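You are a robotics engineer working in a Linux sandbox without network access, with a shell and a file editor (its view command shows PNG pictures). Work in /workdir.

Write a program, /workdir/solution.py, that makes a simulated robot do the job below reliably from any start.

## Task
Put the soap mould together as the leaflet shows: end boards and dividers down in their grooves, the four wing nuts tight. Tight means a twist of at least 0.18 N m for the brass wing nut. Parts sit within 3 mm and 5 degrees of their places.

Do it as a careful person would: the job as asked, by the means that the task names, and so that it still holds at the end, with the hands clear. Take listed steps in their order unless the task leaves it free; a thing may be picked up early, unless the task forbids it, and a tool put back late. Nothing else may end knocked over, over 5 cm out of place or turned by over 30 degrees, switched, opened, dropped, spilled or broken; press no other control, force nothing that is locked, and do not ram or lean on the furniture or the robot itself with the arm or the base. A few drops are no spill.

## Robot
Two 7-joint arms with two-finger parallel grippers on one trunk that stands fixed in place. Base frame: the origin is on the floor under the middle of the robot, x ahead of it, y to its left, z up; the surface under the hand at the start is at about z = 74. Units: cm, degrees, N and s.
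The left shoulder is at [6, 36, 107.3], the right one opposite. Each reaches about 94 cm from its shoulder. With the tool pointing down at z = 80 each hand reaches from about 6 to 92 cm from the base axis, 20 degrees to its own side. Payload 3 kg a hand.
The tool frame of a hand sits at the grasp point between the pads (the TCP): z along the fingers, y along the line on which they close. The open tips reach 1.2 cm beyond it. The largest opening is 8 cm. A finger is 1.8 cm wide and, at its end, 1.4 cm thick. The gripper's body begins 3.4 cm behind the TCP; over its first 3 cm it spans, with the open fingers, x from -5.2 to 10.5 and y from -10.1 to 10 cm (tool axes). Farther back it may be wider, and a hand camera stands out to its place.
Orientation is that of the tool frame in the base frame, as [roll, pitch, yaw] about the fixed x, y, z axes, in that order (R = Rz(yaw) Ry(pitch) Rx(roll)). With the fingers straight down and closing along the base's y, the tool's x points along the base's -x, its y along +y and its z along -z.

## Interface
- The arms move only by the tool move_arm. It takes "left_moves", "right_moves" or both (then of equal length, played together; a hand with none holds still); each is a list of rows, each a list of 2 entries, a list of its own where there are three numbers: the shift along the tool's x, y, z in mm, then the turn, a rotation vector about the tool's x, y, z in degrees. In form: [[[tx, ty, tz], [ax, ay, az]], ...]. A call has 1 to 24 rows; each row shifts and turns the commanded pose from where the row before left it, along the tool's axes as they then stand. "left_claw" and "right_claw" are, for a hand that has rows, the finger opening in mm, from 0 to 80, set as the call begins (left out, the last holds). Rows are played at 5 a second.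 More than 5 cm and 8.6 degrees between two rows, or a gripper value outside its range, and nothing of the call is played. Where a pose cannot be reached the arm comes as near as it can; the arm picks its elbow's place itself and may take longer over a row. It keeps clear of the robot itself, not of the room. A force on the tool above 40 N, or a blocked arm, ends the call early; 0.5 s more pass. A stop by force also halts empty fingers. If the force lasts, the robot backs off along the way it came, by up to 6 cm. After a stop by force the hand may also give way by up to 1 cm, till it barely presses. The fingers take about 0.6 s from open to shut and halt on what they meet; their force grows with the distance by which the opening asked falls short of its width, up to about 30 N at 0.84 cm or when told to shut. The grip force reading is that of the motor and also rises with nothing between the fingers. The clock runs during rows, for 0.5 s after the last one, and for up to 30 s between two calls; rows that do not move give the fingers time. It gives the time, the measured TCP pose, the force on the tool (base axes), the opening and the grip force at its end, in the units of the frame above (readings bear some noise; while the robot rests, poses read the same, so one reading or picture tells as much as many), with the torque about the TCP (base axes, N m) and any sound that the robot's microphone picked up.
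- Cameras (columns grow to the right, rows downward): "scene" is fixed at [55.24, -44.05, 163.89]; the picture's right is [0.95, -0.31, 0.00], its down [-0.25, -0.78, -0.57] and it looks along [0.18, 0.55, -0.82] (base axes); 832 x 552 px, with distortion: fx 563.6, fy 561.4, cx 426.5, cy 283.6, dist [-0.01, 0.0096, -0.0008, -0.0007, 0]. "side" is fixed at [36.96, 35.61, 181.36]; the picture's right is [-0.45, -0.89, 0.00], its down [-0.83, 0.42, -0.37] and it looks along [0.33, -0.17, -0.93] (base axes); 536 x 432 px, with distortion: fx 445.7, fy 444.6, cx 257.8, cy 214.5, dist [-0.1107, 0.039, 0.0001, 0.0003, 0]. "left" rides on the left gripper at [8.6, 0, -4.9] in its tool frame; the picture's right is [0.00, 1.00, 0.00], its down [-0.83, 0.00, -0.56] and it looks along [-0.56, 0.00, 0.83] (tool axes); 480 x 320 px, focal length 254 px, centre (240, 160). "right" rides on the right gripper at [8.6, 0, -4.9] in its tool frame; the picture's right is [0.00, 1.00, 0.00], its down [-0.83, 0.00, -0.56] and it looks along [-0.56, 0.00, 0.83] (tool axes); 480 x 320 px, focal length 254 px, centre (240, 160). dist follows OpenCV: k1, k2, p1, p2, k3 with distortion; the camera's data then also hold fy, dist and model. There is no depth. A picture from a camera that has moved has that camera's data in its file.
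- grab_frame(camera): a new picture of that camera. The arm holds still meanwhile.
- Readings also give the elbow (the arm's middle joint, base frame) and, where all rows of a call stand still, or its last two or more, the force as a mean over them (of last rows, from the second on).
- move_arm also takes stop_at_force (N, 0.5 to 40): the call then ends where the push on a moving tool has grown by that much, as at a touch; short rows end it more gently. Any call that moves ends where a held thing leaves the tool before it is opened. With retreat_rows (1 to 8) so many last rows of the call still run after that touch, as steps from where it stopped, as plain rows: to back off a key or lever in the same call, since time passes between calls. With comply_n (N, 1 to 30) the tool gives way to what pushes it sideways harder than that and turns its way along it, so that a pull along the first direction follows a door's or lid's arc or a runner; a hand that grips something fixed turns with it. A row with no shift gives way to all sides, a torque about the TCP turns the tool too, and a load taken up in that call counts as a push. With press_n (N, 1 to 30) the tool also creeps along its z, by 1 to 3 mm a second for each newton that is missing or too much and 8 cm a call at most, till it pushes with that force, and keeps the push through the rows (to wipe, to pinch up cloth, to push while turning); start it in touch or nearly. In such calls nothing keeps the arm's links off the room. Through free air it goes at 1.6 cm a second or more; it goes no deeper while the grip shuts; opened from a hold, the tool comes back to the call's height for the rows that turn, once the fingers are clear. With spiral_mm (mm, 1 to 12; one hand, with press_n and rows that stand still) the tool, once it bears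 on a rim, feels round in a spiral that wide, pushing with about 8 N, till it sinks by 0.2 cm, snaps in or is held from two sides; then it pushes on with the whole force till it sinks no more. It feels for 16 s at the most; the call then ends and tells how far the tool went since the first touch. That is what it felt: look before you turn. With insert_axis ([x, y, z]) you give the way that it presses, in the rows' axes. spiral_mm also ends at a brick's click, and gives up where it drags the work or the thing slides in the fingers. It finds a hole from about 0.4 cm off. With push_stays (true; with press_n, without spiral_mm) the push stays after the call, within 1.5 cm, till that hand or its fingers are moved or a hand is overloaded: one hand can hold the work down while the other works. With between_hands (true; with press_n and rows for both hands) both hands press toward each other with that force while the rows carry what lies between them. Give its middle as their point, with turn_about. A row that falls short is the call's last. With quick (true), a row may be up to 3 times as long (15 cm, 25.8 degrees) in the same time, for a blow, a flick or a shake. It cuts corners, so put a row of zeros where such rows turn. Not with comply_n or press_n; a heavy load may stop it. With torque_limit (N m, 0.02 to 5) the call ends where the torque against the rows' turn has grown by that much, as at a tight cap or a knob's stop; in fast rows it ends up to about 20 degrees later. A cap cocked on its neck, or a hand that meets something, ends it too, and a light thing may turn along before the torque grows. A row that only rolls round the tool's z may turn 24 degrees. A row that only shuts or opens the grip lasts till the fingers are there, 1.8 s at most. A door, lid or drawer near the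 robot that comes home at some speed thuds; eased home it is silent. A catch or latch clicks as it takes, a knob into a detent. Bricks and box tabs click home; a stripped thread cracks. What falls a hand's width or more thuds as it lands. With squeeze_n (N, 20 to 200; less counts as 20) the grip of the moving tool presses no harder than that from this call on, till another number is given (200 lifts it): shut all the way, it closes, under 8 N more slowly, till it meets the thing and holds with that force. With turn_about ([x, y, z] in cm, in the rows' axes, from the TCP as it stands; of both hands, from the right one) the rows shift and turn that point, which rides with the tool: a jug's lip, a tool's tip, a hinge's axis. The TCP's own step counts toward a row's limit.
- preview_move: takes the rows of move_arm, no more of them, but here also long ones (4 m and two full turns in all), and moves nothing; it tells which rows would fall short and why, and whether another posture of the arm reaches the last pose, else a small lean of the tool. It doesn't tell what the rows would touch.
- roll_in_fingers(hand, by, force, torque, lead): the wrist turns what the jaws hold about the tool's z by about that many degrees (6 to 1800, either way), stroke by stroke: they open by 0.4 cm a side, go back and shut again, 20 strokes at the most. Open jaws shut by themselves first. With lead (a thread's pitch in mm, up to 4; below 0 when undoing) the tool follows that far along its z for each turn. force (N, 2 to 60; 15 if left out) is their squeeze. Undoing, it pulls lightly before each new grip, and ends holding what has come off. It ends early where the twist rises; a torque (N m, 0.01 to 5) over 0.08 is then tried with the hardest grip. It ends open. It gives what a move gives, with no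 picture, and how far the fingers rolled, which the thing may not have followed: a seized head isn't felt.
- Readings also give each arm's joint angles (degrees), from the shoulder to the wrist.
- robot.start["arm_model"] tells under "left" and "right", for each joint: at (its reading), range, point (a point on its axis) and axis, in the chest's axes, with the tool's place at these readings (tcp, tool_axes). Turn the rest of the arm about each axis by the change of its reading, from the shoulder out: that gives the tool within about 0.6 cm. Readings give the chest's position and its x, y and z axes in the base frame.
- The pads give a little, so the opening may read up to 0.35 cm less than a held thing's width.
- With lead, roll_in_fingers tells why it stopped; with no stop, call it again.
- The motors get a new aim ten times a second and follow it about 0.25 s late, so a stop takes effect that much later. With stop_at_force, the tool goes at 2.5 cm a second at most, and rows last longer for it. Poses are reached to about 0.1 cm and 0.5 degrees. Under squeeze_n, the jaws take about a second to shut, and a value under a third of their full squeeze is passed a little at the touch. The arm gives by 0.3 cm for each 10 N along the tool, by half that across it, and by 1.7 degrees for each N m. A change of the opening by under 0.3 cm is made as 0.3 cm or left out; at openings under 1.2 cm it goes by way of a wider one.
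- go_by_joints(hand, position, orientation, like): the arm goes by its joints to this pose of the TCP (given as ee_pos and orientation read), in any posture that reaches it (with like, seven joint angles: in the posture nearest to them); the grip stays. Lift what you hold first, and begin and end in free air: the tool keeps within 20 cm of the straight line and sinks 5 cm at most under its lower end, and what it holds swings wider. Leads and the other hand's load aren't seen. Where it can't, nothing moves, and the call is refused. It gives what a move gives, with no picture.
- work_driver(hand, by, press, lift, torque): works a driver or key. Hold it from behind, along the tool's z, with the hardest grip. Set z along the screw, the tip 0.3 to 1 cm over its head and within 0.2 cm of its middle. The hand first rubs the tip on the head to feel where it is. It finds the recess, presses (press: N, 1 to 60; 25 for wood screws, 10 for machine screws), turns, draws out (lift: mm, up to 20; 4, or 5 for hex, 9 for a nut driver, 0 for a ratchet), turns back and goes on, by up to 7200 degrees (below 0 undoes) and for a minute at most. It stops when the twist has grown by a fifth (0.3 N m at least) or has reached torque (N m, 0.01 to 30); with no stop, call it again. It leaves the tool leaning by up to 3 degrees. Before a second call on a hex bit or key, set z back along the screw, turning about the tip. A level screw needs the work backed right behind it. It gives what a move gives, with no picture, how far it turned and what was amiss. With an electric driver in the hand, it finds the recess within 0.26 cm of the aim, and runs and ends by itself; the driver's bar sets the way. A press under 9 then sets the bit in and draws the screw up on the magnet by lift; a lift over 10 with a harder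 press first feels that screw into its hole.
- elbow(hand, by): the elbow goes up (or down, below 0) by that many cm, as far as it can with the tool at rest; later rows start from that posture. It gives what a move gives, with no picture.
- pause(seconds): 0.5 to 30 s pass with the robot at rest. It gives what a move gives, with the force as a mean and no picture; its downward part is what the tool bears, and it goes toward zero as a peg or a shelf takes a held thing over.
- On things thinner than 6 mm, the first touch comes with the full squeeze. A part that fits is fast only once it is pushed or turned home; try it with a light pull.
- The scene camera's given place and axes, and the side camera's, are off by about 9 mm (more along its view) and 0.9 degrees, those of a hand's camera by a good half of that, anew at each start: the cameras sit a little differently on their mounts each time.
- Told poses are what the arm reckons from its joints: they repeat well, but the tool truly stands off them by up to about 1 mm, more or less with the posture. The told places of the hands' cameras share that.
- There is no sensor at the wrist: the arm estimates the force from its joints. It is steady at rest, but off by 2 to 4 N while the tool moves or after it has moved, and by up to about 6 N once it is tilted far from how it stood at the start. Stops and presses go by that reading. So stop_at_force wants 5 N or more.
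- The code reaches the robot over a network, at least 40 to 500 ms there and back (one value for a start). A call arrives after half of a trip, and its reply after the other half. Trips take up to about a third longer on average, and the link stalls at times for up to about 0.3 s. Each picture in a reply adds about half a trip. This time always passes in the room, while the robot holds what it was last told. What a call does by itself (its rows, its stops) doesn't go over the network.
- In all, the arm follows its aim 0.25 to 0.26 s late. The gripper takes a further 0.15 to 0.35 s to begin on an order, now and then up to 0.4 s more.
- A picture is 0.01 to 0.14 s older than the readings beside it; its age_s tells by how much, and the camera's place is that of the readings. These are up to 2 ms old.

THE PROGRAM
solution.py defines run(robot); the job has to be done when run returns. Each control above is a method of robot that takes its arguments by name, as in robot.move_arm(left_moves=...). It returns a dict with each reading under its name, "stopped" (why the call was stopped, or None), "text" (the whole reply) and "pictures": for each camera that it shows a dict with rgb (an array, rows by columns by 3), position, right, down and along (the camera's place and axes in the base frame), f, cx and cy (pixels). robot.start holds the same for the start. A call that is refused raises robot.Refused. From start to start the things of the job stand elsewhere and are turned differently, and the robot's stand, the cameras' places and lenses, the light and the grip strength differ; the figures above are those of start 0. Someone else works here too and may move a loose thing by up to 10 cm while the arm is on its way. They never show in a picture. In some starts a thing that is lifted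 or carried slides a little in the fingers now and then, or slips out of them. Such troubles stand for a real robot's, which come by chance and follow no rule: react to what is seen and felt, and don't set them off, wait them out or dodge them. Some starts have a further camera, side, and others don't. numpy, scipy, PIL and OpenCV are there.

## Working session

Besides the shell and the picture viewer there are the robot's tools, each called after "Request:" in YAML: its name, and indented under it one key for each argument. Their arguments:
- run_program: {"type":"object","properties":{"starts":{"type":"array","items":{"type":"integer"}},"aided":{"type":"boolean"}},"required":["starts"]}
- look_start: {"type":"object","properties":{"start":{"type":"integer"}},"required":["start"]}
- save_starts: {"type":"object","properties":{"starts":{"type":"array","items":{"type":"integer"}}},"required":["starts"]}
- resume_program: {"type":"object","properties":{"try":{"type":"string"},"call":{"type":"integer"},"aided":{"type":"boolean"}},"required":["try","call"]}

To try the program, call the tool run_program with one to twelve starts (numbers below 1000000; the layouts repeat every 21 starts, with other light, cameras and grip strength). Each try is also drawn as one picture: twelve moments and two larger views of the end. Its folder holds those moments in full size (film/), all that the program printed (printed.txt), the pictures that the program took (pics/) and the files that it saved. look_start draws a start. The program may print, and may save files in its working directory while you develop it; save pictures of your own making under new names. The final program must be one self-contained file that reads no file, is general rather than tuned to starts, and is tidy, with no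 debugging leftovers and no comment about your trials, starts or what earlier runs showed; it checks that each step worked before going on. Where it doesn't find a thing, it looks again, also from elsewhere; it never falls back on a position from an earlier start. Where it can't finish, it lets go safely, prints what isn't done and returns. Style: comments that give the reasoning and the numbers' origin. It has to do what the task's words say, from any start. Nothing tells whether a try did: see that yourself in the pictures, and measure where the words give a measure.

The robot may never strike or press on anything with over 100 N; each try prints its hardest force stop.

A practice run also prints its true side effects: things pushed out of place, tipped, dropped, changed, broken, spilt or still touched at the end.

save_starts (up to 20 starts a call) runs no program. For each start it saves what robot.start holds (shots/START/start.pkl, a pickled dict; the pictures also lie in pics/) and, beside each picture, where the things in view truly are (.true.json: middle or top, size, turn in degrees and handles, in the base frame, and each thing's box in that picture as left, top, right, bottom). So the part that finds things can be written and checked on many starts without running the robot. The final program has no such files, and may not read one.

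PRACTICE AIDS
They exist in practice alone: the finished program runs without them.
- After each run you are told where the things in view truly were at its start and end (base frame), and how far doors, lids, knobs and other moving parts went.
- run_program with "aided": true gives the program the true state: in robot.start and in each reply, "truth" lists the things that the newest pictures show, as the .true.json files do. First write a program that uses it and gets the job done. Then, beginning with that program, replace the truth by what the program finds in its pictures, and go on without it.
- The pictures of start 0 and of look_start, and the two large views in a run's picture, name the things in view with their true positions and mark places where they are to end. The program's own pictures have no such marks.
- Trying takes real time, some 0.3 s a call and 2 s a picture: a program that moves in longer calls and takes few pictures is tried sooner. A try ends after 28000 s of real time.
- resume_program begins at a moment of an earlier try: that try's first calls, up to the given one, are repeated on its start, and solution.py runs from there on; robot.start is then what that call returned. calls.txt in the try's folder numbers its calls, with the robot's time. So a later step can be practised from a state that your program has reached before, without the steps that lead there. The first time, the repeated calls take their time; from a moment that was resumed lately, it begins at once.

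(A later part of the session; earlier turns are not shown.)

Request:
run_program:
  starts: [1072,1073,1074,1075,1076,1077,1078,1079,1080,1081,1082,1083]

```text
start 1072: the program ran to its end; ended at 1485 s after 693 calls; force stops 0; side effects: none; picture: runs/078_start1072/film.png
truly, at the start (base frame, cm): mould base middle [62.2, 2.6, 77.8], turned 96.0 degrees; mould side middle [73.0, 27.6, 76.6], turned -4.0 degrees; mould side middle [80.7, 41.4, 76.6], turned -3.0 degrees; end board middle [85.0, -20.3, 77.4], turned -105.0 degrees; mould divider middle [84.0, -24.2, 78.3], turned -105.0 degrees; mould divider middle [83.0, -28.1, 78.3], turned -105.0 degrees; mould divider middle [81.9, -31.9, 78.3], turned -105.0 degrees; mould divider middle [80.9, -35.8, 78.3], turned -105.0 degrees; end board middle [79.9, -39.7, 77.4], turned -105.0 degrees; brass wing nut middle [77.1, 5.7, 74.6], turned -179.0 degrees; brass wing nut middle [71.7, 48.2, 74.6], turned -135.0 degrees; brass wing nut middle [76.8, 33.9, 74.6], turned 170.0 degrees; brass wing nut middle [78.8, -4.2, 74.6], turned -51.0 degrees
truly, at the end (base frame, cm): mould base middle [62.4, 2.5, 77.8], turned 96.0 degrees; mould side middle [57.6, 2.1, 78.4], turned -84.0 degrees; mould side middle [67.0, 3.0, 78.4], turned 96.0 degrees; end board middle [63.3, -7.7, 78.4], turned -85.0 degrees; mould divider middle [61.7, 8.5, 79.3], turned -85.0 degrees; mould divider middle [62.1, 4.5, 79.3], turned -85.0 degrees; mould divider middle [62.5, 0.6, 79.3], turned -85.0 degrees; mould divider middle [62.9, -3.4, 79.3], turned -85.0 degrees; end board middle [61.3, 12.8, 78.4], turned -85.0 degrees; brass wing nut middle [56.4, 14.8, 82.0], turned 74.0 degrees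; brass wing nut middle [68.3, -9.7, 82.0], turned 64.0 degrees; brass wing nut middle [65.8, 15.8, 82.0], turned -39.0 degrees; brass wing nut middle [59.0, -10.7, 82.0], turned -125.0 degrees; slotted block middle [82.4, -30.0, 75.2], turned -105.0 degrees
Looking again: the left arm did not get to [74.  27.5 78.1]: stopped in row 4 (left hand): the held thing left the tool; the commanded pose is now the measured one. (310)
The mould is together. (693)

start 1073: the program ran to its end; ended at 1625 s after 904 calls; force stops 0; side effects: none; picture: runs/078_start1073/film.png
truly, at the start (base frame, cm): mould base middle [68.7, 16.4, 77.8], turned 9.0 degrees; mould side middle [70.5, 42.9, 76.6], turned 174.0 degrees; mould side middle [79.2, 53.6, 76.6], turned -1.0 degrees; end board middle [78.2, -7.5, 77.4], turned -81.0 degrees; mould divider middle [78.8, -11.5, 78.3], turned -81.0 degrees; mould divider middle [79.4, -15.5, 78.3], turned -81.0 degrees; mould divider middle [80.1, -19.4, 78.3], turned -81.0 degrees; mould divider middle [80.7, -23.4, 78.3], turned -81.0 degrees; end board middle [81.3, -27.3, 77.4], turned -81.0 degrees; brass wing nut middle [73.2, 33.1, 74.6], turned 50.0 degrees; brass wing nut middle [77.6, 1.4, 74.6], turned -114.0 degrees; brass wing nut middle [70.9, 64.9, 74.6], turned 38.0 degrees; brass wing nut middle [79.4, 30.0, 74.6], turned -164.0 degrees; slotted block middle [79.7, -17.4, 75.2], turned -81.0 degrees
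truly, at the end (base frame, cm): mould base middle [61.0, 6.0, 77.8], turned 89.0 degrees; mould side middle [56.3, 6.2, 78.4], turned -91.0 degrees; mould side middle [65.7, 5.9, 78.4], turned 89.0 degrees; end board middle [61.2, 16.3, 78.4], turned -91.0 degrees; mould divider middle [61.1, 12.0, 79.3], turned -91.0 degrees; mould divider middle [61.2, 8.1, 79.3], turned -91.0 degrees; mould divider middle [60.9, 4.0, 79.3], turned -91.0 degrees; mould divider middle [60.9, 0.1, 79.3], turned -91.0 degrees; end board middle [60.8, -4.2, 78.4], turned -91.0 degrees; brass wing nut middle [66.0, 18.7, 82.0], turned 84.0 degrees; brass wing nut middle [56.0, -6.7, 82.0], turned -57.0 degrees; brass wing nut middle [56.6, 18.9, 82.0], turned 92.0 degrees; brass wing nut middle [65.4, -6.9, 82.0], turned 68.0 degrees
Looking again: the side did not go in. (156)
The mould is together. (904)

start 1074: the program ran to its end; ended at 1611 s after 902 calls; force stops 1, the hardest at 40 N; side effects: none; picture: runs/078_start1074/film.png
truly, at the start (base frame, cm): mould base middle [77.4, -6.5, 77.8], turned 27.0 degrees; mould side middle [72.4, 26.5, 76.6], turned 3.0 degrees; mould side middle [74.1, 34.0, 76.6], turned -8.0 degrees; end board middle [79.4, -25.3, 77.4], turned -121.0 degrees; mould divider middle [77.4, -28.7, 78.3], turned -121.0 degrees; mould divider middle [75.3, -32.1, 78.3], turned -121.0 degrees; mould divider middle [73.3, -35.6, 78.3], turned -121.0 degrees; mould divider middle [71.2, -39.0, 78.3], turned -121.0 degrees; end board middle [69.2, -42.4, 77.4], turned -121.0 degrees; brass wing nut middle [91.8, 27.0, 74.6], turned 160.0 degrees; brass wing nut middle [89.3, 14.8, 74.6], turned 136.0 degrees; brass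 wing nut middle [78.4, 11.8, 74.6], turned -46.0 degrees; brass wing nut middle [68.9, 10.3, 74.6], turned -98.0 degrees; slotted block middle [74.3, -33.9, 75.2], turned -121.0 degrees
truly, at the end (base frame, cm): mould base middle [66.6, 10.7, 77.8], turned 87.0 degrees; mould side middle [61.9, 11.0, 78.4], turned -93.0 degrees; mould side middle [71.3, 10.5, 78.4], turned 87.0 degrees; end board middle [67.0, 21.1, 78.4], turned -93.0 degrees; mould divider middle [66.8, 16.8, 79.3], turned -93.0 degrees; mould divider middle [66.7, 12.8, 79.3], turned -93.0 degrees; mould divider middle [66.5, 8.8, 79.3], turned -93.0 degrees; mould divider middle [66.4, 4.8, 79.3], turned -93.0 degrees; end board middle [66.1, 0.5, 78.4], turned -93.0 degrees; brass wing nut middle [61.3, -1.8, 82.0], turned 63.0 degrees; brass wing nut middle [70.7, -2.3, 82.0], turned 66.0 degrees; brass wing nut middle [62.5, 23.7, 82.0], turned -126.0 degrees; brass wing nut middle [71.9, 23.3, 82.0], turned -98.0 degrees; slotted block middle [74.2, -33.9, 75.2], turned -121.0 degrees
Looking again: the left arm did not get to [76.  31.  78.1]: stopped in row 5 (left hand): the held thing left the tool; the commanded pose is now the measured one. (421)
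Looking again: the left arm did not get to [72.5 24.9 78.1]: stopped in row 5 (left hand): the held thing left the tool; the commanded pose is now the measured one. (695)
The mould is together. (902)

start 1075: the program ran to its end; ended at 995 s after 431 calls; force stops 0; side effects: none; picture: runs/078_start1075/film.png
truly, at the start (base frame, cm): mould base middle [75.2, 5.7, 77.8], turned 15.0 degrees; mould side middle [70.1, 41.2, 76.6], turned 2.0 degrees; mould side middle [72.4, 46.7, 76.6], turned -2.0 degrees; end board middle [78.9, -10.4, 77.4], turned -115.0 degrees; mould divider middle [77.2, -14.0, 78.3], turned -115.0 degrees; mould divider middle [75.5, -17.7, 78.3], turned -115.0 degrees; mould divider middle [73.8, -21.3, 78.3], turned -115.0 degrees; mould divider middle [72.1, -24.9, 78.3], turned -115.0 degrees; end board middle [70.5, -28.6, 77.4], turned -115.0 degrees; brass wing nut middle [86.0, 31.4, 74.6], turned 131.0 degrees; brass wing nut middle [68.5, 55.2, 74.6], turned -14.0 degrees; brass wing nut middle [64.0, 28.2, 74.6], turned -29.0 degrees; brass wing nut middle [75.2, 22.8, 74.6], turned 120.0 degrees; slotted block middle [74.7, -19.5, 75.2], turned -115.0 degrees
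truly, at the end (base frame, cm): mould base middle [75.2, 5.7, 77.8], turned 15.0 degrees; mould side middle [69.8, 46.1, 76.4], turned -2.0 degrees; mould side middle [72.5, 50.7, 75.2], turned -2.0 degrees; end board middle [78.9, -10.4, 77.4], turned -115.0 degrees; mould divider middle [77.2, -14.0, 78.3], turned -115.0 degrees; mould divider middle [75.5, -17.7, 78.3], turned -115.0 degrees; mould divider middle [73.8, -21.3, 78.3], turned -115.0 degrees; mould divider middle [72.1, -24.9, 78.3], turned -115.0 degrees; end board middle [70.5, -28.6, 77.4], turned -115.0 degrees; brass wing nut middle [86.0, 31.4, 74.6], turned 131.0 degrees; brass wing nut middle [68.5, 55.2, 74.6], turned -14.0 degrees; brass wing nut middle [64.0, 28.2, 74.6], turned -29.0 degrees; brass wing nut middle [75.2, 22.8, 74.6], turned 120.0 degrees
Looking again: the left arm did not get to [74.1 10.5 88.4]: stopped in row 7 (left hand): the held thing left the tool; the commanded pose is now the measured one. (50)
Looking again: a side was not found. (93)
Looking again: a side was not found. (134)
Looking again: a side was not found. (176)
Looking again: a side was not found. (219)
Looking again: no hand can stand the side up. (260)
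Looking again: a side was not found. (301)
Looking again: a side was not found. (343)
Looking again: no hand can stand the side up. (386)
Looking again: a side was not found. (428)
Not done: 2 side(s) not in place, 2 end board(s) not in place, 4 divider(s) not in place, 4 wing nut(s) not tight. (431)

start 1076: the program ran to its end; ended at 1355 s after 692 calls; force stops 1, the hardest at 40 N; side effects: none; picture: runs/078_start1076/film.png
truly, at the start (base frame, cm): mould base middle [78.8, 3.8, 77.8], turned 17.0 degrees; mould side middle [88.8, 34.5, 76.6], turned -173.0 degrees; mould side middle [74.9, 45.0, 76.6], turned -161.0 degrees; end board middle [78.8, -25.5, 77.4], turned -122.0 degrees; mould divider middle [76.6, -28.9, 78.3], turned -122.0 degrees; mould divider middle [74.5, -32.3, 78.3], turned -122.0 degrees; mould divider middle [72.4, -35.7, 78.3], turned -122.0 degrees; mould divider middle [70.2, -39.0, 78.3], turned -122.0 degrees; end board middle [68.1, -42.4, 77.4], turned -122.0 degrees; brass wing nut middle [60.6, 21.9, 74.6], turned 161.0 degrees; brass wing nut middle [88.2, 18.3, 74.6], turned 90.0 degrees; brass wing nut middle [68.0, 24.5, 74.6], turned -2.0 degrees; brass wing nut middle [75.4, 22.8, 74.6], turned 70.0 degrees; slotted block middle [73.4, -34.0, 75.2], turned -122.0 degrees
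truly, at the end (base frame, cm): mould base middle [64.8, 4.4, 77.8], turned 88.0 degrees; mould side middle [60.1, 4.5, 78.4], turned -92.0 degrees; mould side middle [69.5, 4.3, 78.4], turned 89.0 degrees; end board middle [65.0, 14.7, 78.4], turned -91.0 degrees; mould divider middle [64.9, 10.4, 79.3], turned -91.0 degrees; mould divider middle [64.7, 6.4, 79.3], turned -92.0 degrees; mould divider middle [64.8, 2.5, 79.3], turned -91.0 degrees; mould divider middle [64.6, -1.5, 79.3], turned -91.0 degrees; end board middle [64.4, -5.8, 78.4], turned -91.0 degrees; brass wing nut middle [69.9, 17.1, 82.0], turned -99.0 degrees; brass wing nut middle [60.5, 17.4, 82.0], turned -108.0 degrees; brass wing nut middle [59.8, -8.2, 82.0], turned -119.0 degrees; brass wing nut middle [69.2, -8.5, 82.0], turned 49.0 degrees; slotted block middle [73.4, -34.0, 75.2], turned -122.0 degrees
The mould is together. (692)

start 1077: the program ran to its end; ended at 1482 s after 735 calls; force stops 0; side effects: none; picture: runs/078_start1077/film.png
truly, at the start (base frame, cm): mould base middle [85.4, 9.0, 77.8], turned -4.0 degrees; mould side middle [82.1, 37.8, 76.6], turned -169.0 degrees; mould side middle [73.5, 52.5, 76.6], turned 180.0 degrees; end board middle [75.1, -12.6, 77.4], turned -67.0 degrees; mould divider middle [76.7, -16.3, 78.3], turned -67.0 degrees; mould divider middle [78.2, -20.0, 78.3], turned -67.0 degrees; mould divider middle [79.8, -23.6, 78.3], turned -67.0 degrees; mould divider middle [81.4, -27.3, 78.3], turned -67.0 degrees; end board middle [83.0, -31.0, 77.4], turned -67.0 degrees; brass wing nut middle [77.5, -4.7, 74.6], turned 23.0 degrees; brass wing nut middle [72.9, 26.1, 74.6], turned 92.0 degrees; brass wing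 nut middle [82.0, 62.1, 74.6], turned 65.0 degrees; brass wing nut middle [68.6, 46.3, 74.6], turned -47.0 degrees; slotted block middle [79.0, -21.8, 75.2], turned -67.0 degrees
truly, at the end (base frame, cm): mould base middle [63.8, 5.0, 77.8], turned 91.0 degrees; mould side middle [59.1, 5.0, 78.4], turned -89.0 degrees; mould side middle [68.5, 5.1, 78.4], turned 91.0 degrees; end board middle [63.9, -5.3, 78.4], turned 91.0 degrees; mould divider middle [63.8, -1.0, 79.3], turned 91.0 degrees; mould divider middle [63.7, 3.0, 79.3], turned 91.0 degrees; mould divider middle [63.7, 7.0, 79.3], turned 91.0 degrees; mould divider middle [63.6, 11.0, 79.3], turned 91.0 degrees; end board middle [63.6, 15.3, 78.4], turned 91.0 degrees; brass wing nut middle [68.3, 17.9, 82.0], turned -87.0 degrees; brass wing nut middle [68.7, -7.7, 82.0], turned -129.0 degrees; brass wing nut middle [58.9, 17.7, 82.0], turned 82.0 degrees; brass wing nut middle [59.3, -7.8, 82.0], turned 62.0 degrees
The mould is together. (735)

start 1078: the program ran to its end; ended at 2022 s after 930 calls; force stops 0; side effects: none; picture: runs/078_start1078/film.png
truly, at the start (base frame, cm): mould base middle [73.0, 7.9, 77.8], turned 92.0 degrees; mould side middle [78.0, 37.0, 76.6], turned 8.0 degrees; mould side middle [77.6, 55.5, 76.6], turned 149.0 degrees; end board middle [66.4, -16.6, 77.4], turned -89.0 degrees; mould divider middle [66.5, -20.6, 78.3], turned -89.0 degrees; mould divider middle [66.5, -24.6, 78.3], turned -89.0 degrees; mould divider middle [66.6, -28.6, 78.3], turned -89.0 degrees; mould divider middle [66.6, -32.6, 78.3], turned -89.0 degrees; end board middle [66.7, -36.6, 77.4], turned -89.0 degrees; brass wing nut middle [90.4,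 14.4, 74.6], turned -149.0 degrees; brass wing nut middle [87.2, 26.7, 74.6], turned -94.0 degrees; brass wing nut middle [71.4, 25.5, 74.6], turned 0.0 degrees; brass wing nut middle [76.8, 28.5, 74.6], turned -141.0 degrees; slotted block middle [66.6, -26.6, 75.2], turned -89.0 degrees
truly, at the end (base frame, cm): mould base middle [63.8, 8.9, 77.8], turned 101.0 degrees; mould side middle [59.2, 8.1, 78.4], turned -79.0 degrees; mould side middle [68.4, 9.9, 78.4], turned 101.0 degrees; end board middle [61.8, 19.1, 78.4], turned -79.0 degrees; mould divider middle [62.6, 14.9, 79.3], turned -79.0 degrees; mould divider middle [63.3, 11.0, 79.3], turned -79.0 degrees; mould divider middle [64.1, 7.0, 79.3], turned -79.0 degrees; mould divider middle [64.8, 3.1, 79.3], turned -79.0 degrees; end board middle [65.7, -1.1, 78.4], turned -79.0 degrees; brass wing nut middle [61.6, -4.5, 82.0], turned 65.0 degrees; brass wing nut middle [70.8, -2.7, 82.0], turned -106.0 degrees; brass wing nut middle [66.0, 22.4, 82.0], turned 99.0 degrees; brass wing nut middle [56.7, 20.6, 82.0], turned 85.0 degrees; slotted block middle [66.6, -27.3, 75.2], turned -89.0 degrees
Looking again: the left arm did not get to [62.2 34.4 77.5]: stopped in row 8 (left hand): the held thing left the tool; the commanded pose is now the measured one. (74)
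Looking again: the right arm did not get to [62.3  3.2 89.6]: stopped in row 3 (right hand): the held thing left the tool; the commanded pose is now the measured one. (228)
Looking again: the left arm did not get to [60.  32.  77.6]: stopped in row 4 (left hand): the held thing left the tool; the commanded pose is now the measured one. (648)
Looking again: the left arm did not get to [63.9 18.  77.6]: stopped in row 7 (left hand): the held thing left the tool; the commanded pose is now the measured one. (704)
The mould is together. (930)

start 1079: the program ran to its end; ended at 2061 s after 936 calls; force stops 0; side effects: none; picture: runs/078_start1079/film.png
truly, at the start (base frame, cm): mould base middle [89.0, 12.6, 77.8], turned 94.0 degrees; mould side middle [76.3, 43.7, 76.6], turned 11.0 degrees; mould side middle [72.5, 57.8, 76.6], turned 8.0 degrees; end board middle [80.1, -16.6, 77.4], turned -84.0 degrees; mould divider middle [80.5, -20.6, 78.3], turned -84.0 degrees; mould divider middle [80.9, -24.5, 78.3], turned -84.0 degrees; mould divider middle [81.4, -28.5, 78.3], turned -84.0 degrees; mould divider middle [81.8, -32.5, 78.3], turned -84.0 degrees; end board middle [82.3, -36.5, 77.4], turned -84.0 degrees; brass wing nut middle [62.1, 16.7, 74.6], turned -58.0 degrees; brass wing nut middle [77.3, 34.9, 74.6], turned 149.0 degrees; brass wing nut middle [77.3, 51.3, 74.6], turned 8.0 degrees; brass wing nut middle [66.0, 23.4, 74.6], turned -3.0 degrees
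truly, at the end (base frame, cm): mould base middle [61.8, 4.8, 77.8], turned 88.0 degrees; mould side middle [57.1, 5.0, 78.4], turned -92.0 degrees; mould side middle [66.5, 4.7, 78.4], turned 88.0 degrees; end board middle [62.2, 15.1, 78.4], turned -92.0 degrees; mould divider middle [62.0, 10.8, 79.3], turned -92.0 degrees; mould divider middle [62.0, 6.8, 79.3], turned -92.0 degrees; mould divider middle [61.8, 2.9, 79.3], turned -92.0 degrees; mould divider middle [61.6, -1.2, 79.3], turned -92.0 degrees; end board middle [61.5, -5.4, 78.4], turned -92.0 degrees; brass wing nut middle [66.0, -8.1, 82.0], turned 56.0 degrees; brass wing nut middle [67.0, 17.5, 82.0], turned -92.0 degrees; brass wing nut middle [56.6, -7.8, 82.0], turned 63.0 degrees; brass wing nut middle [57.6, 17.8, 82.0], turned -101.0 degrees; slotted block middle [81.2, -26.5, 75.2], turned -84.0 degrees
Looking again: the left arm did not get to [62.2 40.3 77.3]: stopped in row 21 (left hand): the held thing left the tool; the commanded pose is now the measured one. (134)
Looking again: the left arm did not get to [77.9 28.4 77.3]: stopped in row 17 (left hand): the held thing left the tool; the commanded pose is now the measured one. (569)
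Looking again: the fingers missed the wing nut. (619)
Looking again: the left arm did not get to [62.4 32.2 77.3]: stopped in row 9 (left hand): the held thing left the tool; the commanded pose is now the measured one. (747)
The mould is together. (936)

start 1080: the program ran to its end; ended at 2400 s after 1230 calls; force stops 0; side effects: none; picture: runs/078_start1080/film.png
truly, at the start (base frame, cm): mould base middle [81.7, 8.3, 77.8], turned -176.0 degrees; mould side middle [81.0, 36.8, 76.6], turned -2.0 degrees; mould side middle [71.4, 43.8, 76.6], turned 2.0 degrees; end board middle [79.8, -18.1, 77.4], turned -84.0 degrees; mould divider middle [80.2, -22.1, 78.3], turned -84.0 degrees; mould divider middle [80.6, -26.1, 78.3], turned -84.0 degrees; mould divider middle [81.0, -30.1, 78.3], turned -84.0 degrees; mould divider middle [81.4, -34.1, 78.3], turned -84.0 degrees; end board middle [81.8, -38.0, 77.4], turned -84.0 degrees; brass wing nut middle [67.8, -4.8, 74.6], turned 46.0 degrees; brass wing nut middle [84.0, 22.6, 74.6], turned 100.0 degrees; brass wing nut middle [71.4, 49.3, 74.6], turned -167.0 degrees; brass wing nut middle [61.2, 21.5, 74.6], turned -76.0 degrees
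truly, at the end (base frame, cm): 
Looking again: the left arm did not get to [79.5 35.2 77.7]: stopped in row 10 (left hand): the held thing left the tool; the commanded pose is now the measured one. (137)
Looking again: the end board did not go in. (275)
Letting go here: the right arm did not get to [ 81.8 -38.1  82.3]: stopped in row 11 (right hand): the held thing left the tool; the commanded pose is now the measured one. (278)
Looking again: the right arm did not get to [62.8 -4.2 87.9]: stopped in row 4 (right hand): the held thing left the tool; the commanded pose is now the measured one. (365)
Looking again: the right arm did not get to [59.6  0.1 89.5]: stopped in row 14 (right hand): the held thing left the tool; the commanded pose is now the measured one. (461)
Looking again: the divider is not where it was. (526)
Looking again: the fingers missed the wing nut. (575)
Looking again: the left arm did not get to [80.  42.  77.8]: stopped in row 5 (left hand): the held thing left the tool; the commanded pose is now the measured one. (629)
Looking again: the left arm did not get to [60.9 38.5 78.1]: stopped in row 23 (left hand): the held thing left the tool; the commanded pose is now the measured one. (1062)
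The mould is together. (1230)

start 1081: the program ran to its end; ended at 1855 s after 866 calls; force stops 0; side effects: none; picture: runs/078_start1081/film.png
truly, at the start (base frame, cm): mould base middle [76.8, 13.6, 77.8], turned -92.0 degrees; mould side middle [71.9, 48.0, 76.6], turned -1.0 degrees; mould side middle [65.1, 66.3, 76.6], turned -111.0 degrees; end board middle [79.9, -8.8, 77.4], turned -93.0 degrees; mould divider middle [79.7, -12.8, 78.3], turned -93.0 degrees; mould divider middle [79.5, -16.8, 78.3], turned -93.0 degrees; mould divider middle [79.3, -20.8, 78.3], turned -93.0 degrees; mould divider middle [79.0, -24.8, 78.3], turned -93.0 degrees; end board middle [78.8, -28.8, 77.4], turned -93.0 degrees; brass wing nut middle [61.3, 26.1, 74.6], turned 23.0 degrees; brass wing nut middle [76.2, 40.1, 74.6], turned 110.0 degrees; brass wing nut middle [83.6, 32.9, 74.6], turned -4.0 degrees; brass wing nut middle [90.9, 25.0, 74.6], turned 40.0 degrees; slotted block middle [79.4, -18.8, 75.2], turned -93.0 degrees
truly, at the end (base frame, cm): mould base middle [61.9, 3.1, 77.8], turned -92.0 degrees; mould side middle [57.2, 3.2, 78.4], turned -92.0 degrees; mould side middle [66.6, 2.9, 78.4], turned 88.0 degrees; end board middle [62.2, 13.3, 78.4], turned -92.0 degrees; mould divider middle [62.1, 9.1, 79.3], turned -92.0 degrees; mould divider middle [61.9, 5.1, 79.3], turned -92.0 degrees; mould divider middle [61.9, 1.1, 79.3], turned -92.0 degrees; mould divider middle [61.7, -3.0, 79.3], turned -92.0 degrees; end board middle [61.5, -7.3, 78.4], turned -92.0 degrees; brass wing nut middle [57.6, 16.0, 82.0], turned 84.0 degrees; brass wing nut middle [66.2, -9.9, 82.0], turned 68.0 degrees; brass wing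 nut middle [67.0, 15.7, 82.0], turned 87.0 degrees; brass wing nut middle [56.8, -9.5, 82.0], turned 58.0 degrees
Looking again: the left hand met something at [80.  26.4 76.4]. (235)
Looking again: the left arm did not get to [67.1 18.7 85.9]: stopped in row 21 (left hand): the held thing left the tool; the commanded pose is now the measured one. (318)
Looking again: the fingers missed the wing nut. (553)
The mould is together. (866)

start 1082: the program ran to its end; ended at 1617 s after 724 calls; force stops 0; side effects: none; picture: runs/078_start1082/film.png
truly, at the start (base frame, cm): mould base middle [75.0, 1.0, 77.8], turned -90.0 degrees; mould side middle [75.6, 31.0, 76.6], turned 3.0 degrees; mould side middle [72.4, 44.6, 76.6], turned 179.0 degrees; end board middle [80.5, -19.3, 77.4], turned -81.0 degrees; mould divider middle [81.1, -23.2, 78.3], turned -81.0 degrees; mould divider middle [81.8, -27.2, 78.3], turned -81.0 degrees; mould divider middle [82.4, -31.1, 78.3], turned -81.0 degrees; mould divider middle [83.0, -35.1, 78.3], turned -81.0 degrees; end board middle [83.7, -39.0, 77.4], turned -81.0 degrees; brass wing nut middle [75.5, 22.0, 74.6], turned -40.0 degrees; brass wing nut middle [89.0, 22.6, 74.6], turned 174.0 degrees; brass wing nut middle [87.4, -5.0, 74.6], turned -9.0 degrees; brass wing nut middle [58.8, 5.3, 74.6], turned -176.0 degrees
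truly, at the end (base frame, cm): mould base middle [61.0, 20.8, 77.8], turned -90.0 degrees; mould side middle [56.3, 20.8, 78.4], turned -90.0 degrees; mould side middle [65.7, 20.8, 78.4], turned 90.0 degrees; end board middle [60.9, 31.1, 78.4], turned -90.0 degrees; mould divider middle [60.9, 26.8, 79.3], turned -90.0 degrees; mould divider middle [60.9, 22.8, 79.3], turned -90.0 degrees; mould divider middle [60.9, 18.8, 79.3], turned -90.0 degrees; mould divider middle [60.9, 14.8, 79.3], turned -90.0 degrees; end board middle [60.9, 10.5, 78.4], turned -90.0 degrees; brass wing nut middle [65.7, 8.0, 82.0], turned 68.0 degrees; brass wing nut middle [56.3, 33.6, 82.0], turned 80.0 degrees; brass wing nut middle [56.3, 8.0, 82.0], turned -113.0 degrees; brass wing nut middle [65.7, 33.6, 82.0], turned -99.0 degrees; slotted block middle [82.1, -29.1, 75.2], turned -81.0 degrees
The mould is together. (724)

start 1083: the program ran to its end; ended at 1979 s after 1119 calls; force stops 0; side effects: none; picture: runs/078_start1083/film.png
truly, at the start (base frame, cm): mould base middle [77.4, 4.0, 77.8], turned -166.0 degrees; mould side middle [74.5, 37.7, 76.6], turned -5.0 degrees; mould side middle [69.4, 52.3, 76.6], turned 41.0 degrees; end board middle [66.2, -11.4, 77.4], turned -86.0 degrees; mould divider middle [66.5, -15.4, 78.3], turned -86.0 degrees; mould divider middle [66.8, -19.4, 78.3], turned -86.0 degrees; mould divider middle [67.1, -23.3, 78.3], turned -86.0 degrees; mould divider middle [67.4, -27.3, 78.3], turned -86.0 degrees; end board middle [67.7, -31.3, 77.4], turned -86.0 degrees; brass wing nut middle [77.2, 18.7, 74.6], turned -78.0 degrees; brass wing nut middle [71.9, 18.2, 74.6], turned -64.0 degrees; brass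 wing nut middle [82.9, 20.5, 74.6], turned 139.0 degrees; brass wing nut middle [83.3, 29.1, 74.6], turned -79.0 degrees; slotted block middle [66.9, -21.4, 75.2], turned -86.0 degrees
truly, at the end (base frame, cm): mould base middle [60.9, 8.1, 77.8], turned 96.0 degrees; mould side middle [65.6, 8.6, 78.4], turned 96.0 degrees; mould side middle [56.2, 7.6, 78.4], turned -84.0 degrees; end board middle [62.0, -2.1, 78.4], turned 96.0 degrees; mould divider middle [61.5, 2.1, 79.3], turned 96.0 degrees; mould divider middle [61.1, 6.1, 79.3], turned 96.0 degrees; mould divider middle [60.8, 10.1, 79.3], turned 96.0 degrees; mould divider middle [60.2, 14.1, 79.3], turned 96.0 degrees; end board middle [59.7, 18.3, 78.4], turned 96.0 degrees; brass wing nut middle [66.9, -4.1, 82.0], turned -52.0 degrees; brass wing nut middle [54.9, 20.3, 82.0], turned 77.0 degrees; brass wing nut middle [64.2, 21.3, 82.0], turned -96.0 degrees; brass wing nut middle [57.6, -5.1, 82.0], turned 62.0 degrees; slotted block middle [66.9, -21.4, 75.2], turned -86.0 degrees
Looking again: the right arm did not get to [61.9  1.8 89.4]: stopped in row 4 (right hand): the held thing left the tool; the commanded pose is now the measured one. (253)
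Looking again: the left arm did not get to [56.4  7.4 88.1]: stopped in row 12 (left hand): the held thing left the tool; the commanded pose is now the measured one. (319)
Looking again: the end board did not go in. (475)
Looking again: the left arm did not get to [66.3 36.3 77.5]: stopped in row 5 (left hand): the held thing left the tool; the commanded pose is now the measured one. (550)
Looking again: the left arm did not get to [76.  31.  78.1]: stopped in row 19 (left hand): the held thing left the tool; the commanded pose is now the measured one. (703)
The mould is together. (1119)
```

```bash
cd /workdir; dev/lg 078_start1075 43 56 200; grep -n "add side\|^survey" runs/078_start1075/log.txt | cut -c1-230 | head -60
```

```text
== mount_sides 43 t=78.4 []
== take 43 t=78.4 ['left', 'side']
44 t94.2 l t<close_on n12 p[70.02 41.34 84.47] e[0. -0.01 -0.05] F[0.7 -1.7 -0.7] Tz-0.19 o3.6
 fit side share 0.99 [70.03 41.32 73.99] r[0. 0. 2.13] d[0.01 -0.03 -0.03] [0. 0. -0.04]
46 t96.2 l m<close_on n1 p[70.03 41.26 82.47] e[0. -0.06 -0.03] F[-1.1 -0.8 -0.9] Tz0.09 o3.6
47 t98.9 l m<lower n9 p[69.93 41.28 78.46] e[-0.1 -0.04 -0.04] F[-0.6 -0.4 0.2] Tz0.1 o3.6
48 t101.5 l grip<close_on n6 p[69.93 41.27 78.47] e[-0.09 -0.05 -0.03] F[-0.2 -0.1 0.6] Tz0.05 o2.4
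 fit side held share 1.00 [-0.11 0.04 4.48] r[0.03 -0.14 0.1] d[-0.03 0.04 -0.01] [0.03 -0.19 0.1]
== insert 49 t=101.5 ['left', 1]
50 t104.3 l t<over_mould n29 p[70.23 39.73 88.68] e[-3.83 29.26 0.25] F[0.5 0.3 -1.3] Tz-0.04 o0.0 STOP row 7 (left hand): the held thing left the tool; the comman
Looking again: the left arm did not get to [74.1 10.5 88.4]: row 7 (left hand): the held thing left the tool; the commanded pose is now the measured one.
== let_go 50 t=104.3 []
52 t107.2 l grip<let_go n4 p[70.24 39.7 88.66] e[0.04 0.01 0.02] F[0.5 0. -1.4] Tz-0.09 o3.6
53 t108.7 l m<let_go n3 p[70.2 39.75 91.8] e[-0. 0.06 -0.] F[0.7 -1.5 -3.4] Tz-0.11 o3.6
== survey 54 t=108.7 [5]
55 t111.5 l park<use n6 p[62.05 56.02 100.02] e[0.05 0.02 0.02] F[0.1 -1.1 -1.3] Tz-0.15 o3.6
33:  add side [72.37 46.83 76.63] [0.81 0.63]
34:  add side [70.02 41.35 76.62] [0.87 0.69]
39:survey 43 took 8.9 [('base', None, [75.2, 5.9, 77.9]), ('slotted block', None, [74.8, -19.4, 75.2]), ('end board', None, [70.6, -28.4, 77.3]), ('divider', None, [72.3, -24.8, 78.3]), ('divider', None, [73.9, -21.2, 78.3]), ('di
84:  add side [69.4  46.57 76.37] [0.11 0.13]
85:  add side [69.72 46.1  76.32] [0.38 0.39 0.21 0.2  0.24 0.12 0.28 0.14 0.37 0.19 0.18 0.27 0.16 0.12 0.11 0.12]
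90:survey 93 took 20.0 [('base', None, [75.3, 5.9, 77.9]), ('slotted block', None, [74.8, -19.4, 75.2]), ('end board', None, [70.6, -28.4, 77.3]), ('divider', None, [72.3, -24.8, 78.3]), ('divider', None, [74.0, -21.2, 78.3]), ('d
124:  add side [69.45 46.57 76.54] [0.09 0.14]
125:  add side [71.84 50.57 76.61] [0.13 0.14]
126:  add side [71.29 46.1  75.78] [0.24 0.19 0.22 0.21 0.19 0.31 0.27 0.09 0.21 0.21 0.14 0.26 0.26 0.27 0.25 0.12]
136:survey 134 took 24.1 [('base', None, [75.2, 5.9, 77.9]), ('slotted block', None, [74.8, -19.4, 75.2]), ('end board', None, [70.6, -28.4, 77.4]), ('divider', None, [72.2, -24.8, 78.3]), ('divider', None, [73.9, -21.2, 78.3]), (
170:  add side [69.45 46.64 76.56] [0.12 0.12]
171:  add side [69.66 46.15 75.58] [0.21 0.28 0.25 0.34 0.21 0.22 0.25 0.25 0.28 0.21 0.14 0.22 0.28 0.35 0.16 0.19]
176:survey 176 took 21.1 [('base', None, [75.2, 5.9, 77.9]), ('slotted block', None, [74.8, -19.4, 75.2]), ('end board', None, [70.6, -28.4, 77.3]), ('divider', None, [72.3, -24.8, 78.3]), ('divider', None, [73.9, -21.2, 78.3]), (
210:  add side [69.46 46.57 76.34] [0.09 0.13]
211:  add side [69.77 45.85 75.37] [0.23 0.13 0.12 0.17 0.2  0.19 0.18 0.39 0.32 0.21 0.17 0.26 0.1  0.18 0.26 0.4 ]
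216:survey 219 took 20.4 [('base', None, [75.3, 5.9, 77.9]), ('slotted block', None, [74.8, -19.4, 75.2]), ('end board', None, [70.6, -28.4, 77.3]), ('divider', None, [72.3, -24.8, 78.3]), ('divider', None, [74.0, -21.2, 78.3]), (
250:  add side [69.72 46.55 76.48] [0.1  0.14]
251:  add side [71.9  50.5  76.65] [0.13 0.14]
252:  add side [69.71 46.24 76.49] [0.19 0.21 0.19 0.27 0.27 0.3  0.5  0.63 0.19 0.35 0.14 0.36 0.2  0.27 0.49 0.64]
253:  add side [72.1  50.59 76.45] [0.32 0.32 0.43 0.46 0.48 0.37 0.32 0.32 0.44 0.38 0.32 0.32 0.33 0.32 0.51 0.34]
258:survey 260 took 32.3 [('base', None, [75.2, 5.9, 77.9]), ('slotted block', None, [74.8, -19.4, 75.2]), ('end board', None, [70.6, -28.4, 77.4]), ('divider', None, [72.3, -24.8, 78.3]), ('divider', None, [73.9, -21.2, 78.3]), (
298:  add side [69.37 46.57 76.44] [0.13 0.14]
299:  add side [69.68 46.15 75.59] [0.34 0.22 0.26 0.32 0.34 0.24 0.25 0.2  0.26 0.34 0.33 0.22 0.21 0.2  0.32 0.19]
304:survey 301 took 17.1 [('base', None, [75.2, 5.9, 77.9]), ('slotted block', None, [74.8, -19.4, 75.2]), ('end board', None, [70.6, -28.4, 77.4]), ('divider', None, [72.3, -24.8, 78.3]), ('divider', None, [73.9, -21.2, 78.3]), (
338:  add side [69.33 46.58 76.35] [0.11 0.13]
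339:  add side [69.7  46.09 74.99] [0.21 0.19 0.27 0.18 0.19 0.27 0.11 0.12 0.19 0.15 0.17 0.19 0.2  0.18 0.16 0.24]
344:survey 343 took 19.3 [('base', None, [75.3, 5.9, 77.9]), ('slotted block', None, [74.8, -19.4, 75.1]), ('end board', None, [70.6, -28.4, 77.3]), ('divider', None, [72.3, -24.8, 78.3]), ('divider', None, [74.0, -21.2, 78.3]), (
378:  add side [69.75 46.55 76.51] [0.09 0.14]
379:  add side [71.79 50.58 76.6 ] [0.13 0.14]
380:  add side [72.56 51.08 74.82] [0.2  0.21 0.22 0.19 0.25 0.26 0.21 0.62 0.24 0.24 0.2  0.22 0.3  0.29 0.3  0.45]
381:  add side [70.23 46.2  75.45] [0.5  0.33 0.21 0.59 0.34 0.29 0.34 0.15 0.36 0.46 0.3  0.46 0.13 0.51 0.21 0.24]
386:survey 386 took 29.7 [('base', None, [75.2, 5.9, 77.9]), ('slotted block', None, [74.8, -19.4, 75.1]), ('end board', None, [70.6, -28.4, 77.4]), ('divider', None, [72.2, -24.8, 78.3]), ('divider', None, [73.9, -21.2, 78.3]), (
426:  add side [69.39 46.57 76.47] [0.12 0.13]
427:  add side [69.65 46.04 75.84] [0.22 0.25 0.33 0.21 0.21 0.25 0.16 0.27 0.27 0.2  0.22 0.26 0.26 0.14 0.25 0.22]
433:survey 428 took 19.6 [('base', None, [75.2, 5.9, 77.9]), ('slotted block', None, [74.8, -19.4, 75.1]), ('end board', None, [70.6, -28.4, 77.3]), ('divider', None, [72.3, -24.8, 78.3]), ('divider', None, [73.9, -21.2, 78.3]), (
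```

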